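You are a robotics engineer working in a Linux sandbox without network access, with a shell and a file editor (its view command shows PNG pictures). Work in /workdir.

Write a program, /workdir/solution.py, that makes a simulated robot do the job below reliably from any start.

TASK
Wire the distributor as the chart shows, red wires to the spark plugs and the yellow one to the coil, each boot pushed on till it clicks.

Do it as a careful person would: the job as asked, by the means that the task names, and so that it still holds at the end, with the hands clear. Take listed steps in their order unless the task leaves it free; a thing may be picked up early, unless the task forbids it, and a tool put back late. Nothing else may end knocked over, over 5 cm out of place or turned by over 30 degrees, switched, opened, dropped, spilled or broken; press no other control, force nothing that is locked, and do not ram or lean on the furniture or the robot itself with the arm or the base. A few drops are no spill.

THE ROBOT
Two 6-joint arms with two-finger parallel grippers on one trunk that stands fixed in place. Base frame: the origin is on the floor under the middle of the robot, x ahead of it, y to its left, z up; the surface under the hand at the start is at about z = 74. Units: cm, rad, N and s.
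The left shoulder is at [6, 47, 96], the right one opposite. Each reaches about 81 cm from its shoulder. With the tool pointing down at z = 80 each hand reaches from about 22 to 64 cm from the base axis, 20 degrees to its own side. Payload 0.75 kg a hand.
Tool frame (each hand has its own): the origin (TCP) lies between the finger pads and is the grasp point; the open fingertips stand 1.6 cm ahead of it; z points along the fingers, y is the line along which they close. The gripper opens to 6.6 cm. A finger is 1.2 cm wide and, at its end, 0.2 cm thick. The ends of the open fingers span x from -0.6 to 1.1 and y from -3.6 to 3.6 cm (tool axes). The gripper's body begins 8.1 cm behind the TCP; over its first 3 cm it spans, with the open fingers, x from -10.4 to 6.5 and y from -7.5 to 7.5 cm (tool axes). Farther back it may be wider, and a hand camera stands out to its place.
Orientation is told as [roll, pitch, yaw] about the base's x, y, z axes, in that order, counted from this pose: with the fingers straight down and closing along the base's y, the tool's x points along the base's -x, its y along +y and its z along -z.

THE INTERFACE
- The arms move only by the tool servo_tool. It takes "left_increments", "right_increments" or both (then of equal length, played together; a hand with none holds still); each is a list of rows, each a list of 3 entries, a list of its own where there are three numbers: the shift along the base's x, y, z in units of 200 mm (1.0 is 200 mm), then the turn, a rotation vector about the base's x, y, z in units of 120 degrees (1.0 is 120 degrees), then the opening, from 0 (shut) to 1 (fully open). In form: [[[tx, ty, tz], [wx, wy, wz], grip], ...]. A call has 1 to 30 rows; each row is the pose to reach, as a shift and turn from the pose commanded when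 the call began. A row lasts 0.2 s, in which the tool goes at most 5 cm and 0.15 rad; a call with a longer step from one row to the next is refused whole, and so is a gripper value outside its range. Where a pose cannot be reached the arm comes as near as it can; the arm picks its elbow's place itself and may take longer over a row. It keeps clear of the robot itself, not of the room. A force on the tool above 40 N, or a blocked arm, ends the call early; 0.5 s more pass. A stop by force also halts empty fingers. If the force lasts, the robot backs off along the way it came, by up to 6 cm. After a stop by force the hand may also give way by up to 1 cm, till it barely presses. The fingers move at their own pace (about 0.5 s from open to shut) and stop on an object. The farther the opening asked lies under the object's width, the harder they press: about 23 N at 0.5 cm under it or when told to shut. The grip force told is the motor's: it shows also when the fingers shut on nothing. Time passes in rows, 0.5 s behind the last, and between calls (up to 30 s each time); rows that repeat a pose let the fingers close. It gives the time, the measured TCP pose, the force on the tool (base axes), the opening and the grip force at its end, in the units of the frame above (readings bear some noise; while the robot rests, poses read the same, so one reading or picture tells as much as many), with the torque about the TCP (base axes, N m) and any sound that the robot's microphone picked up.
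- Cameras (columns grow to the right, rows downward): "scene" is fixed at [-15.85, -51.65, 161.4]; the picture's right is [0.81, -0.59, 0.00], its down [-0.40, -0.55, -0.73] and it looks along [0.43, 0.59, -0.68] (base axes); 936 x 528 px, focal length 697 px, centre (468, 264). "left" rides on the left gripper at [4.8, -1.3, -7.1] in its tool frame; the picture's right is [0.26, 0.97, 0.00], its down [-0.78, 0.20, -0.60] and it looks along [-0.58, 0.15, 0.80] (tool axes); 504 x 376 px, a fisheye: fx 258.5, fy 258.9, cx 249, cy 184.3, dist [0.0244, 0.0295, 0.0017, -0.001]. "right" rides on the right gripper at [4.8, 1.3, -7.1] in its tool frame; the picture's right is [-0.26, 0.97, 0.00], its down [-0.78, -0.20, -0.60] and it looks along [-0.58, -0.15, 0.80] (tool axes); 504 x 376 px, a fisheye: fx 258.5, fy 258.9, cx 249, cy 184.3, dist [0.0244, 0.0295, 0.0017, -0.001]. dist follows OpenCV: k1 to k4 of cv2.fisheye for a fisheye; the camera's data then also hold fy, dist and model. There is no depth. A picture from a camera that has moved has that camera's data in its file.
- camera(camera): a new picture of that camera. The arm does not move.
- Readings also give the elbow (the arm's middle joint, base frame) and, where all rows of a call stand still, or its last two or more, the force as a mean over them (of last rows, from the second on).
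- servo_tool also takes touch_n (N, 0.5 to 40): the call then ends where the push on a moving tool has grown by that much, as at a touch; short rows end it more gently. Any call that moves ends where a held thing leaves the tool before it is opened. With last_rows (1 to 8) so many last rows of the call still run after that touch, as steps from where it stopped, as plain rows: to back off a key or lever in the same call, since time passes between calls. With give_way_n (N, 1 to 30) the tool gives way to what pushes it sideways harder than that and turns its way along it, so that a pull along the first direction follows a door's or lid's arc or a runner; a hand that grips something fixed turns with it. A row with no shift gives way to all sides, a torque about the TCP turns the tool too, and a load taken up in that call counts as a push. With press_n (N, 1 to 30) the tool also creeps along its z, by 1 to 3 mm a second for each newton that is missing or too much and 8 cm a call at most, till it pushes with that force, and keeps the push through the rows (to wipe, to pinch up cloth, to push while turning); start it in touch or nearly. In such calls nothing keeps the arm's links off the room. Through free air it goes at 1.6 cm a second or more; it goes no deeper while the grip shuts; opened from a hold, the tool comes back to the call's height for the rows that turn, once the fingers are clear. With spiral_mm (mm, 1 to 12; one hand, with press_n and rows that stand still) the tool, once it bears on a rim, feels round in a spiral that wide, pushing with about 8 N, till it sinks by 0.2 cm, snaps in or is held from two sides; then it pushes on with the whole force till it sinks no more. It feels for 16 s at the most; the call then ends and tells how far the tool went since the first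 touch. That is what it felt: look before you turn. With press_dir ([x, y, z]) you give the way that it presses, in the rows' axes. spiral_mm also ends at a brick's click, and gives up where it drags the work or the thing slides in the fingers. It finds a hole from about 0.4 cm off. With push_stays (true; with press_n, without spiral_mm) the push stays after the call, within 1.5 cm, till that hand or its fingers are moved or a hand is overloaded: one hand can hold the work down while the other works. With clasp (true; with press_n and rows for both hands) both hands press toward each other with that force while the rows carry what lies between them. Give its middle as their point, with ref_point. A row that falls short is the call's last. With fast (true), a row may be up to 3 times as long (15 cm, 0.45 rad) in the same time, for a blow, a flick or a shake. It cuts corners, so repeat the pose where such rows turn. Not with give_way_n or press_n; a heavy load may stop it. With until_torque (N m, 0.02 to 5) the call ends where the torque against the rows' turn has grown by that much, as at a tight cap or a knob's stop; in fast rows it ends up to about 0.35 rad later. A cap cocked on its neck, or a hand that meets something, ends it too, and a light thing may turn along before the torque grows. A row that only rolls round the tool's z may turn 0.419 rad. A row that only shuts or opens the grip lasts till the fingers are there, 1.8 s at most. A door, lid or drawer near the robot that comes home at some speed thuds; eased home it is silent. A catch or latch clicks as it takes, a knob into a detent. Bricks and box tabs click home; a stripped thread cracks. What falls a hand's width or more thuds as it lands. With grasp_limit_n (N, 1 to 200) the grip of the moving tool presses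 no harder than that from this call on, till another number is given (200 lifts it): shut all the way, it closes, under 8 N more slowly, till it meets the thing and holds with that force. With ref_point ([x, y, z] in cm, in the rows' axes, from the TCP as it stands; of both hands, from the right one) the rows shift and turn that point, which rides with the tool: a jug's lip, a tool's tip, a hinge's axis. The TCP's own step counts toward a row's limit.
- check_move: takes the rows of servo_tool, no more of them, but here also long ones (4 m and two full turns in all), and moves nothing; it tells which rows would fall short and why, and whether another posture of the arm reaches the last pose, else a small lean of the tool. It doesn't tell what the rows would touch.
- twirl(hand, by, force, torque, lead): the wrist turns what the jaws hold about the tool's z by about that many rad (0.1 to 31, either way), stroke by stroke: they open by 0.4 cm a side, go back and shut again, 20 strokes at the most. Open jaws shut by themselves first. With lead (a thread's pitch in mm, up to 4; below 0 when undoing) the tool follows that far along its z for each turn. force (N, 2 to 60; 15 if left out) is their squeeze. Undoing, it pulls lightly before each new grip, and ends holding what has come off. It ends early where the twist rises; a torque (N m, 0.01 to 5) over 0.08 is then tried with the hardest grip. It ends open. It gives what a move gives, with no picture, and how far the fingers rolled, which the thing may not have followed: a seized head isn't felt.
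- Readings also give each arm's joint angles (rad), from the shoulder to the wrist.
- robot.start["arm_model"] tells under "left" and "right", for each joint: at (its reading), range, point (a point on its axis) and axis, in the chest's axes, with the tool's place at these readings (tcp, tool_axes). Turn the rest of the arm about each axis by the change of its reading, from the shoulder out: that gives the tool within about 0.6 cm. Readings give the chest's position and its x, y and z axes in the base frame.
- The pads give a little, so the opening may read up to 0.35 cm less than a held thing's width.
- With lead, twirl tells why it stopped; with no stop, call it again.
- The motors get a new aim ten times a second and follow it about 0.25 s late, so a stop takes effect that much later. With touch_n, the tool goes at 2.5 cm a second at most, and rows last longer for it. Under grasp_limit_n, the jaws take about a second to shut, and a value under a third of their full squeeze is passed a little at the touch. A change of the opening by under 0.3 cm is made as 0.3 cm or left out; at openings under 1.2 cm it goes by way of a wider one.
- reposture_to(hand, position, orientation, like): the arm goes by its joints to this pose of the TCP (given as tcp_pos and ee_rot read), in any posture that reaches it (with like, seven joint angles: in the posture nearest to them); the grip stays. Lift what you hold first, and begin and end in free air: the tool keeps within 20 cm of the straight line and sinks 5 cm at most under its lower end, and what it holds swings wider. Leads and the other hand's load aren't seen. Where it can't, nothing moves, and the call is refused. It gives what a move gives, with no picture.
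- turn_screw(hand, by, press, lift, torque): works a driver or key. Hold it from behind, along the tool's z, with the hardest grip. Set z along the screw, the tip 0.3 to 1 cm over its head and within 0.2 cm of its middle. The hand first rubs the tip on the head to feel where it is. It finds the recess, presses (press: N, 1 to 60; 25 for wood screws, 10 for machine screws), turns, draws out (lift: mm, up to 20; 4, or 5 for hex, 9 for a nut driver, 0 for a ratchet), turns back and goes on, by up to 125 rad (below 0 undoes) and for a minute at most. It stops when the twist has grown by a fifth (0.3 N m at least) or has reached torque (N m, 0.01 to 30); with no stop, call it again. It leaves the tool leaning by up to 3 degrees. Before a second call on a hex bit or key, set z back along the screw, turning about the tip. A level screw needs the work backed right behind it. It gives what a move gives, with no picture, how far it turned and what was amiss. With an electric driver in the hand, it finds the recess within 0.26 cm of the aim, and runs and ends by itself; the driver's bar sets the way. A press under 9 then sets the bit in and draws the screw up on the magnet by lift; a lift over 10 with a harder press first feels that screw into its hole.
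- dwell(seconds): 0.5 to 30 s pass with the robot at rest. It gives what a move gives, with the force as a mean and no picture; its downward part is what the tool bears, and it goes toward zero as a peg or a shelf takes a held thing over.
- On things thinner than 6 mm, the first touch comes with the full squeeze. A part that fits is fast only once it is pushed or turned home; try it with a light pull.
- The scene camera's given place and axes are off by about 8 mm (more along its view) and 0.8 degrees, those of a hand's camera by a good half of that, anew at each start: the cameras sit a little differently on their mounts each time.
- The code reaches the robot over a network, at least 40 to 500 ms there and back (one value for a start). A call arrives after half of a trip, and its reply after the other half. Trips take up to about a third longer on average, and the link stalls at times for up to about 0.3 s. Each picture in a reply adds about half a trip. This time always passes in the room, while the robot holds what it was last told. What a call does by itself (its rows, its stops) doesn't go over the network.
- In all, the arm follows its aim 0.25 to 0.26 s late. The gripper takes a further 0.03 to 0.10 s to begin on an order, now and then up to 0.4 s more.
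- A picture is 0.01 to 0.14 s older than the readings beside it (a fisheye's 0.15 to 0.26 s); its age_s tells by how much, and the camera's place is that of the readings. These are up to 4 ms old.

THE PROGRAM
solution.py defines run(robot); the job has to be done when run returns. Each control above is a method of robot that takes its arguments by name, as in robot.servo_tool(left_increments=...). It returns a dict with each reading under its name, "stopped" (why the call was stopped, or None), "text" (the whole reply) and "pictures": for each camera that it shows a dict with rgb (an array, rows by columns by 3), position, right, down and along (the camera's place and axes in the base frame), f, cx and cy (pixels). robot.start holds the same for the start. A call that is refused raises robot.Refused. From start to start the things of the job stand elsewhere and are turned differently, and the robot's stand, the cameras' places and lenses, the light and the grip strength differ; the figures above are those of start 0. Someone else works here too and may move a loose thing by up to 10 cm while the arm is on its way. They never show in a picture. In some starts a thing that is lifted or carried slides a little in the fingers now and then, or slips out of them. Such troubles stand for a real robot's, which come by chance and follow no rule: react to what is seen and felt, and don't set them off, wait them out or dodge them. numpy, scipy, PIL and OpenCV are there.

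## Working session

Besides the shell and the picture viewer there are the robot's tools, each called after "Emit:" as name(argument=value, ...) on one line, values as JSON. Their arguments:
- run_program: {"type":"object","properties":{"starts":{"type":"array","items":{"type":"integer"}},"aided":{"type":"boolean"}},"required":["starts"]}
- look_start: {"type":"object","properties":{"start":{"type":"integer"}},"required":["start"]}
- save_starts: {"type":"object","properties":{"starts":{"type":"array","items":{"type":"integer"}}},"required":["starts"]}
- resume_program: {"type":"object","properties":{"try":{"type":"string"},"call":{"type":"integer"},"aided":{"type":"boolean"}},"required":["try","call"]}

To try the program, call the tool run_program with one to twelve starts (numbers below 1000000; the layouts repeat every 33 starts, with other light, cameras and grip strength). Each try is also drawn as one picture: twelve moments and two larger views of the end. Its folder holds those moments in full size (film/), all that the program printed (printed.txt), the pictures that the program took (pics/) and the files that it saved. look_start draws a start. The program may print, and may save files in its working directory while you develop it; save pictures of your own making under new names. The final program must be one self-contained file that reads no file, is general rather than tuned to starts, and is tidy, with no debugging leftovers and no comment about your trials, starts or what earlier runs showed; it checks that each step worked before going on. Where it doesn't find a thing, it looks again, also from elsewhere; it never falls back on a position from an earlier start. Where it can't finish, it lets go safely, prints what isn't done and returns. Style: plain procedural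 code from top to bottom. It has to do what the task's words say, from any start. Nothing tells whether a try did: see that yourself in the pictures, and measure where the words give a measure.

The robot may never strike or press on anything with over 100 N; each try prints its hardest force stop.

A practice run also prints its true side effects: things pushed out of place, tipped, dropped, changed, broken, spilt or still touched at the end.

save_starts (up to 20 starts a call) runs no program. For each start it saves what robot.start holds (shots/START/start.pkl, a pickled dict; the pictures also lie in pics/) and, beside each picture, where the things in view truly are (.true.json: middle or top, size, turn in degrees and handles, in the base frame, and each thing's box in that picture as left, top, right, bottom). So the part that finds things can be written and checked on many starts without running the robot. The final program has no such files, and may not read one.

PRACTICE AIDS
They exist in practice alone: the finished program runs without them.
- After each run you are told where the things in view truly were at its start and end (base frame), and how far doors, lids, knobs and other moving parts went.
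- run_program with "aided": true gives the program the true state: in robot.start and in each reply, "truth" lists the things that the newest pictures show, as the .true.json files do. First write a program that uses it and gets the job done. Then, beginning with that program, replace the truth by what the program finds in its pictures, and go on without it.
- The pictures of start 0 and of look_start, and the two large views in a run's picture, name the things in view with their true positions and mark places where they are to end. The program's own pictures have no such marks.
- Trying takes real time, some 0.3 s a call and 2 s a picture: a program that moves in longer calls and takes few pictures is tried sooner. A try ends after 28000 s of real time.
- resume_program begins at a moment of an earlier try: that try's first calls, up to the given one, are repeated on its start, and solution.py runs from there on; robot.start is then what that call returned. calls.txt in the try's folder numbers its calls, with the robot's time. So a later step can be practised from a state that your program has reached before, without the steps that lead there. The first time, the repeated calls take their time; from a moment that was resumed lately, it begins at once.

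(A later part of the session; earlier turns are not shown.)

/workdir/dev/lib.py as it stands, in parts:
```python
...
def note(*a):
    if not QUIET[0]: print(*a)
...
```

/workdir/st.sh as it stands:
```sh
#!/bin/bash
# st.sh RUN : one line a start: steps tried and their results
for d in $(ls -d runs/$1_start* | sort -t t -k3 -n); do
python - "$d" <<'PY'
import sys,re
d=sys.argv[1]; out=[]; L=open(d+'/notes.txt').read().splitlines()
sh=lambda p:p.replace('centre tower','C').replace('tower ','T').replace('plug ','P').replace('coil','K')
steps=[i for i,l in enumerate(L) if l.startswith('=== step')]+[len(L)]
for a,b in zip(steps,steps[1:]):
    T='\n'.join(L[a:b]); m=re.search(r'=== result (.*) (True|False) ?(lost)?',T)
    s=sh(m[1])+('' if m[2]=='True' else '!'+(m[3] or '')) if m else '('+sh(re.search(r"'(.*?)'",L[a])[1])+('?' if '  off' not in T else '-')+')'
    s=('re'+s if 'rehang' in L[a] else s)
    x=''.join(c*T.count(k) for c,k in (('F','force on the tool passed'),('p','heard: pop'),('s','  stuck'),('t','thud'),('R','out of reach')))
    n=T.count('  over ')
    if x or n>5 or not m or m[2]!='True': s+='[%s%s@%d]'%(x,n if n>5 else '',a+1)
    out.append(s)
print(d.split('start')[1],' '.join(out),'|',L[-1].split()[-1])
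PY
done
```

```bash
cd /workdir && cp final_v11.py solution.py && ./st.sh 049 | sort -n; grep -n "stopped in\|thud\|pop" runs/049_*/notes.txt | cut -c1-260; cat n.sh
```

```text
1000 T3 P3 P4 (T4?)[@312] reP4[FFp@425] T4 K C T2 P2 T1 P1 | 418
1022 T3 P3 T4 P4 K C T2 P2 (T1-)[@700] T1 P1 | 360
1025 P3 T3 T4 P4 K (C-)[@493] (C?)[@525] reC[p@604] K T2 P2 T1!lost[@925] T1 P1 | 443
1027 T3 P3 T4![p@223] (T3-)[@304] T3 P4 T4 K C T2 P2 T1 P1 | 418
1033 T3 P3 P4 T4 K C T2 P2 T1 P1 | 341
runs/049_start1000/notes.txt:447:   TEXT 182 right joints allow a turn about the tool's z of: [3.491, -2.618] | heard: pop | stops so far: 1, the hardest at 40 N | stopped in row 7 (right hand): the force on the tool passed its limit at 40 N (the readings are 
runs/049_start1000/notes.txt:448:  cmd right 11 t 410.2 F [0.7, 1.8, 3.2] w 1.57 stopped in row 7 (right hand): the force on the tool passed its limit at 40 N (the readings are from after the stop); the commanded pose is now the measured one 
runs/049_start1025/notes.txt:626:   TEXT 248 right joints allow a turn about the tool's z of: [4.712, -1.222] | heard: pop
runs/049_start1025/notes.txt:963:   TEXT 374 left joints allow a turn about the tool's z of: [3.142, -2.793] | stopped in row 7 (left hand): the held thing left the tool; the commanded pose is now the measured one
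runs/049_start1025/notes.txt:964:  cmd left 27 t 739.3 F [1.2, 0.2, 1.5] w 0.0 stopped in row 7 (left hand): the held thing left the tool; the commanded pose is now the measured one 
runs/049_start1027/notes.txt:225:   TEXT 98 left joints allow a turn about the tool's z of: [2.967, -2.967] | heard: pop
#!/bin/bash
# n.sh run from to [more excluded]
sed -n "$2,$3p" runs/$1/notes.txt | grep -Ev "miss|track|cmd.*None $|trace|route|  off |doubt [0-9][0-9][0-9]|plan.*cost [0-9][0-9][0-9]|  still|TEXT.*snap${4:+|$4}" | sed 's/  */ /g; s/\[ /[/g; s/ \]/]/g; s/[a-z]* joints allow[^|]*|//; s/stops so far[^|]*|//; s/ (the readings.*//; s/bow \[[^]]*\]//; s/ aside 0.0//; s/ skew 0//; s/array//g' | uniq | cut -c1-${W:-170}
```

```bash
cd /workdir && echo "== 1000"; W=190 ./n.sh 049_start1000 255 470 | head -90; echo "== 1027"; W=190 ./n.sh 049_start1027 190 320 | head -50
```

```text
== 1000
 again [60.01 -14.3 74.82 -0.99 0.13 0.04] surprise 0.2 fit 0.96 lying 0.2 TRUE [60.3, -15.0, 74.9] y-99 t90
 held mouth [2.16 -0.04 1.97] axis [-0.88 -0. -0.47] fit 1.00 w 1.68 world [60.86 -14.24 74.84 -0.94 -0.32 0.04] TRUE [61.1, -14.9, 75.0] y-72 t89
 grip costs [6.49 7.09]
 seat plug 4 spin 160 cost 6.5
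 upright 0.0 -30.0 16.0 0.55 cost -4.9 snag 0.0
 held mouth [2.15 -0.04 1.98] axis [-0.88 0. -0.47] fit 0.80 w 1.69 world [47.03 -1.35 89.47 -0. 0.01 1.] TRUE [47.4, -2.0, 89.5] y171 t2
 over [-0.24 0.12 3.97] lean [-0. 0.01]
 held mouth [2.16 -0.04 1.97] axis [-0.88 0. -0.47] fit 0.75 w 1.69 world [47.33 -1.48 87.99 -0. 0. 1.] TRUE [47.7, -2.1, 88.0] y171 t2
 over [0.05 -0. 2.49] lean [-0. 0.]
 held mouth [2.17 -0.03 1.96] axis [-0.88 0. -0.47] fit 0.81 w 1.69 world [47.35 -1.58 86.78 0. 0. 1.] TRUE [47.7, -2.2, 86.8] y171 t2
 over [0.07 -0.11 1.28] lean [0. 0.]
 push [0.02 -0. -0.17] [-1.3, -2.9, 9.2] TRUE [47.7, -2.0, 86.1] y170 t1
 push [0.03 0.02 -0.25] [2.5, -1.0, 12.4] TRUE [47.7, -2.0, 86.0] y170 t1
 push [0.01 -0.01 -0.31] [7.1, 2.7, 13.9] TRUE [47.7, -2.0, 86.0] y169 t1
 push [0.01 -0.02 -0.36] [-1.3, -2.1, 16.5] TRUE [47.7, -2.0, 85.9] y169 t1
 cmd right 1 t 270.2 F [8.2, 4.3, 16.1] w 1.68 None snap
 push [0.01 -0.04 -0.77] [8.2, 4.3, 16.1] TRUE [47.7, -2.0, 85.5] y169 t1
 held mouth [2.15 -0.05 1.97] axis [-0.88 0.01 -0.47] fit 0.89 w 1.68 world [47.35 -1.45 85.51 0.01 -0.02 1.] TRUE [47.7, -2.0, 85.5] y169 t1
 home [0.05 0.07 0.01]
=== result plug 4 True 
=== step ['tower 4'] call 129
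 option [25.05 3.31 77.18 0.23 -0.03 0.97] doubt 25.8 fit 0.74  TRUE [24.7, 3.5, 78.3] y-12 t27
 option [24.98 4.4 77.16 0.47 -0.11 0.88] doubt 5.5 fit 0.97  TRUE [24.7, 3.5, 78.3] y-12 t27
 plan left [24.98 4.4 77.16 0.47 -0.11 0.88] cost 27.8 slant 40 depth 0.3 roll 300 gap 0.62
 plan right [24.98 4.4 77.16 0.47 -0.11 0.88] cost 51.6 slant 40 depth 1.0 roll 290 gap -0.10
 option [24.31 3.78 78.34 0.41 -0.1 0.86] doubt 2.0 fit 0.97  TRUE [24.7, 3.5, 78.3] y-12 t27
 plan left [24.31 3.78 78.34 0.41 -0.1 0.86] cost 29.9 slant 40 depth 0.3 roll 300 gap 0.48
 plan right [24.31 3.78 78.34 0.41 -0.1 0.86] cost 37.3 slant 47 depth 0.3 roll 280 gap 0.08
 option [24.56 3.94 77.77 0.43 -0.13 0.89] doubt 3.7 fit 0.98  TRUE [24.7, 3.5, 78.3] y-12 t27
 plan left [24.56 3.94 77.77 0.43 -0.13 0.89] cost 42.4 slant 40 depth 0.3 roll 300 gap 0.20
 plan right [24.56 3.94 77.77 0.43 -0.13 0.89] cost 57.5 slant 40 depth 1.0 roll 280 gap -0.18
 option [24.32 3.68 78.39 0.46 -0.16 0.95] doubt 1.9 fit 1.00  TRUE [24.7, 3.5, 78.3] y-12 t27
 plan left [24.32 3.68 78.39 0.46 -0.16 0.95] cost 55.5 slant 40 depth 1.0 roll 40 gap -0.08
 plan right [24.32 3.68 78.39 0.46 -0.16 0.95] cost 41.8 slant 40 depth 0.3 roll 20 gap 0.32
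 option [24.4 3.64 78.17 0.49 -0.18 0.91] doubt 2.5 fit 0.94  TRUE [24.7, 3.5, 78.3] y-12 t27
 plan left [24.4 3.64 78.17 0.49 -0.18 0.91] cost 33.2 slant 40 depth 0.7 roll 30 gap 0.17
 plan right [24.4 3.64 78.17 0.49 -0.18 0.91] cost 29.6 slant 40 depth 0.3 roll 20 gap 0.81
 option [57.09 7.15 78.03 0.46 -0.59 0.66] doubt 37.3 fit 0.69  TRUE [47.7, 6.0, 85.5] y-33 t1
 option [50.18 4.53 91.11 -0.73 0.68 -0.08] doubt 43.9 fit 0.65  TRUE [47.7, 6.0, 85.5] y-33 t1
=== check 0 {'plug 3': 1.0, 'tower 3': 1.0, 'plug 4': 1.0}
=== step rehang ['plug 4'] call 169
 plan right plug 4 cost 5.3 
 held mouth [1.24 -0.01 1.64] axis [-0.63 0. -0.78] fit 0.99 w 1.57 world [47.32 -1.5 85.57 -0.01 -0.01 1.] TRUE [47.7, -2.0, 85.5] y168 t1
 TEXT 182  heard: pop |  stopped in row 7 (right hand): the force on the tool passed its limit at 40 N
 cmd right 11 t 410.2 F [0.7, 1.8, 3.2] w 1.57 stopped in row 7 (right hand): the force on the tool passed its limit at 40 N
 held mouth [1.1 -0.04 1.96] axis [-0.6 -0.01 -0.8] fit 0.96 w 1.57 world [47.82 -1.22 91.19 -0.03 -0.07 1.] TRUE [48.0, -1.9, 91.3] y168 t5
 seat plug 4 spin 200 cost 3.2
 upright 0.0 -30.0 16.0 0.55 cost -4.9 snag 0.0
 held mouth [1.12 -0.05 1.95] axis [-0.6 -0.01 -0.8] fit 0.78 w 1.57 world [47.36 -1.48 89.68 0. -0. 1.] TRUE [47.6, -2.2, 89.8] y-158 t1
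 over [0.06 0.02 4.15] lean [-0. -0.]
== 1027
 held mouth [1.05 0.02 2.21] axis [-0.55 -0.02 -0.84] fit 0.82 w 1.59 world [52.67 5.9 87.96 0. 0.01 1.] TRUE [52.8, 6.0, 87.9] y-47 t6
 over [-0.05 -0.11 2.56] lean [0. 0.01]
 held mouth [1.04 0.01 2.21] axis [-0.55 -0.02 -0.83] fit 0.81 w 1.59 world [52.72 5.97 86.42 0.01 -0. 1.] TRUE [52.9, 6.1, 86.4] y-48 t6
 over [-0. -0.03 1.02] lean [0.01 -0.]
 push [-0.02 0.01 -0.15] [1.7, -4.3, 11.0] TRUE [52.9, 6.1, 86.1] y-48 t6
 push [-0.03 0.01 -0.34] [7.9, -13.3, 15.6] TRUE [52.9, 6.1, 85.9] y-48 t5
 push [-0.04 0.01 -0.35] [-6.7, 4.7, 14.4] TRUE [52.9, 6.1, 85.9] y-48 t5
 cmd left 1 t 242.6 F [8.9, -14.4, 18.5] w 1.59 None snap
 push [-0.07 -0. -0.72] [8.9, -14.4, 18.5] TRUE [52.8, 6.1, 85.5] y-48 t5
 held mouth [1.04 0.01 2.22] axis [-0.55 -0.02 -0.84] fit 0.82 w 1.59 world [52.65 5.92 85.56 -0.01 -0.01 1.] TRUE [52.8, 6.0, 85.5] y-48 t5
 home [-0.04 -0.07 0.16]
=== result plug 3 True 
=== step ['tower 4', 'plug 4'] call 97
 TEXT 98  heard: pop
 option [69.94 -13.6 73.05 -1. 0.09 -0.03] doubt 2.4 fit 1.00  TRUE [68.8, -14.0, 74.9] y-95 t90
 plan right [69.94 -13.6 73.05 -1. 0.09 -0.03] cost 45.4 slant 47 depth 1.0 skew 27 roll 70 gap 0.36
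 plan right [69.94 -13.6 73.05 -1. 0.09 -0.03] cost 28.9 slant 47 depth 1.0 skew 27 roll 70 gap 0.36
 plan right [69.94 -13.6 73.05 -1. 0.09 -0.03] cost 37.1 slant 55 depth 1.0 skew 14 roll 80 gap 0.21
 option [38.91 -11.15 74.31 0.96 -0.15 0.21] doubt 2.1 fit 0.98  TRUE [39.1, -11.4, 74.9] y-95 t90
 plan right [38.91 -11.15 74.31 0.96 -0.15 0.21] cost 18.7 slant 55 depth 1.0 skew -27 roll 290 gap 0.42
 plan right [38.91 -11.15 74.31 0.96 -0.15 0.21] cost 25.2 slant 47 depth 1.0 skew -27 roll 290 gap 0.40
 option [39.01 -11.16 74.57 0.93 -0.24 0.27] doubt 2.1 fit 0.99  TRUE [39.1, -11.4, 74.9] y-95 t90
 plan right [39.01 -11.16 74.57 0.93 -0.24 0.27] cost 19.7 slant 55 depth 1.0 skew -27 roll 290 gap 0.43
 plan right [39.01 -11.16 74.57 0.93 -0.24 0.27] cost 26.1 slant 47 depth 1.0 skew -27 roll 290 gap 0.40
 plan right [38.91 -11.15 74.31 0.96 -0.15 0.21] cost 18.7 slant 55 depth 1.0 skew -27 roll 290 gap 0.42
 again [39.08 -11.38 74.67 0.99 -0.1 0.1] surprise 1.2 fit 0.97 lying 1.0 TRUE [39.1, -11.4, 74.9] y-95 t90
 plan right [39.08 -11.38 74.67 0.99 -0.1 0.1] cost 18.6 slant 55 depth 1.0 skew -27 roll 290 gap 0.42
 again [39.1 -11.39 74.69 0.99 -0.09 0.07] surprise 0.2 fit 0.95 lying 0.9 TRUE [39.1, -11.4, 74.9] y-95 t90
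 held mouth [1.31 0.02 1.79] axis [-0.83 0. -0.56] fit 0.90 w 1.63 world [38.71 -11.76 74.7 0.85 -0.53 -0.] TRUE [38.7, -11.8, 74.9] y-121 t91
 grip costs [14.61 12.97]
 seat tower 4 spin 310 cost 14.6
 upright 6.0 -30.0 16.0 0.55 cost -4.4 snag 0.0
=== result tower 4 False 
=== check 1 {'tower 3': 0.0, 'plug 3': 1.0}
=== step ['tower 3'] call 124
```

```bash
cd /workdir && cmp solution.py final_v11.py && cmp solution.py runs/048_start1035/solution.py && echo "solution.py is the file that ran" && python -m py_compile solution.py && grep -c "open(\|# dev\|truth\|note(" solution.py; cat runs/043_*/printed.txt runs/044_*/printed.txt runs/048_*/printed.txt | wc -c
```

```text
solution.py is the file that ran
0
0
```

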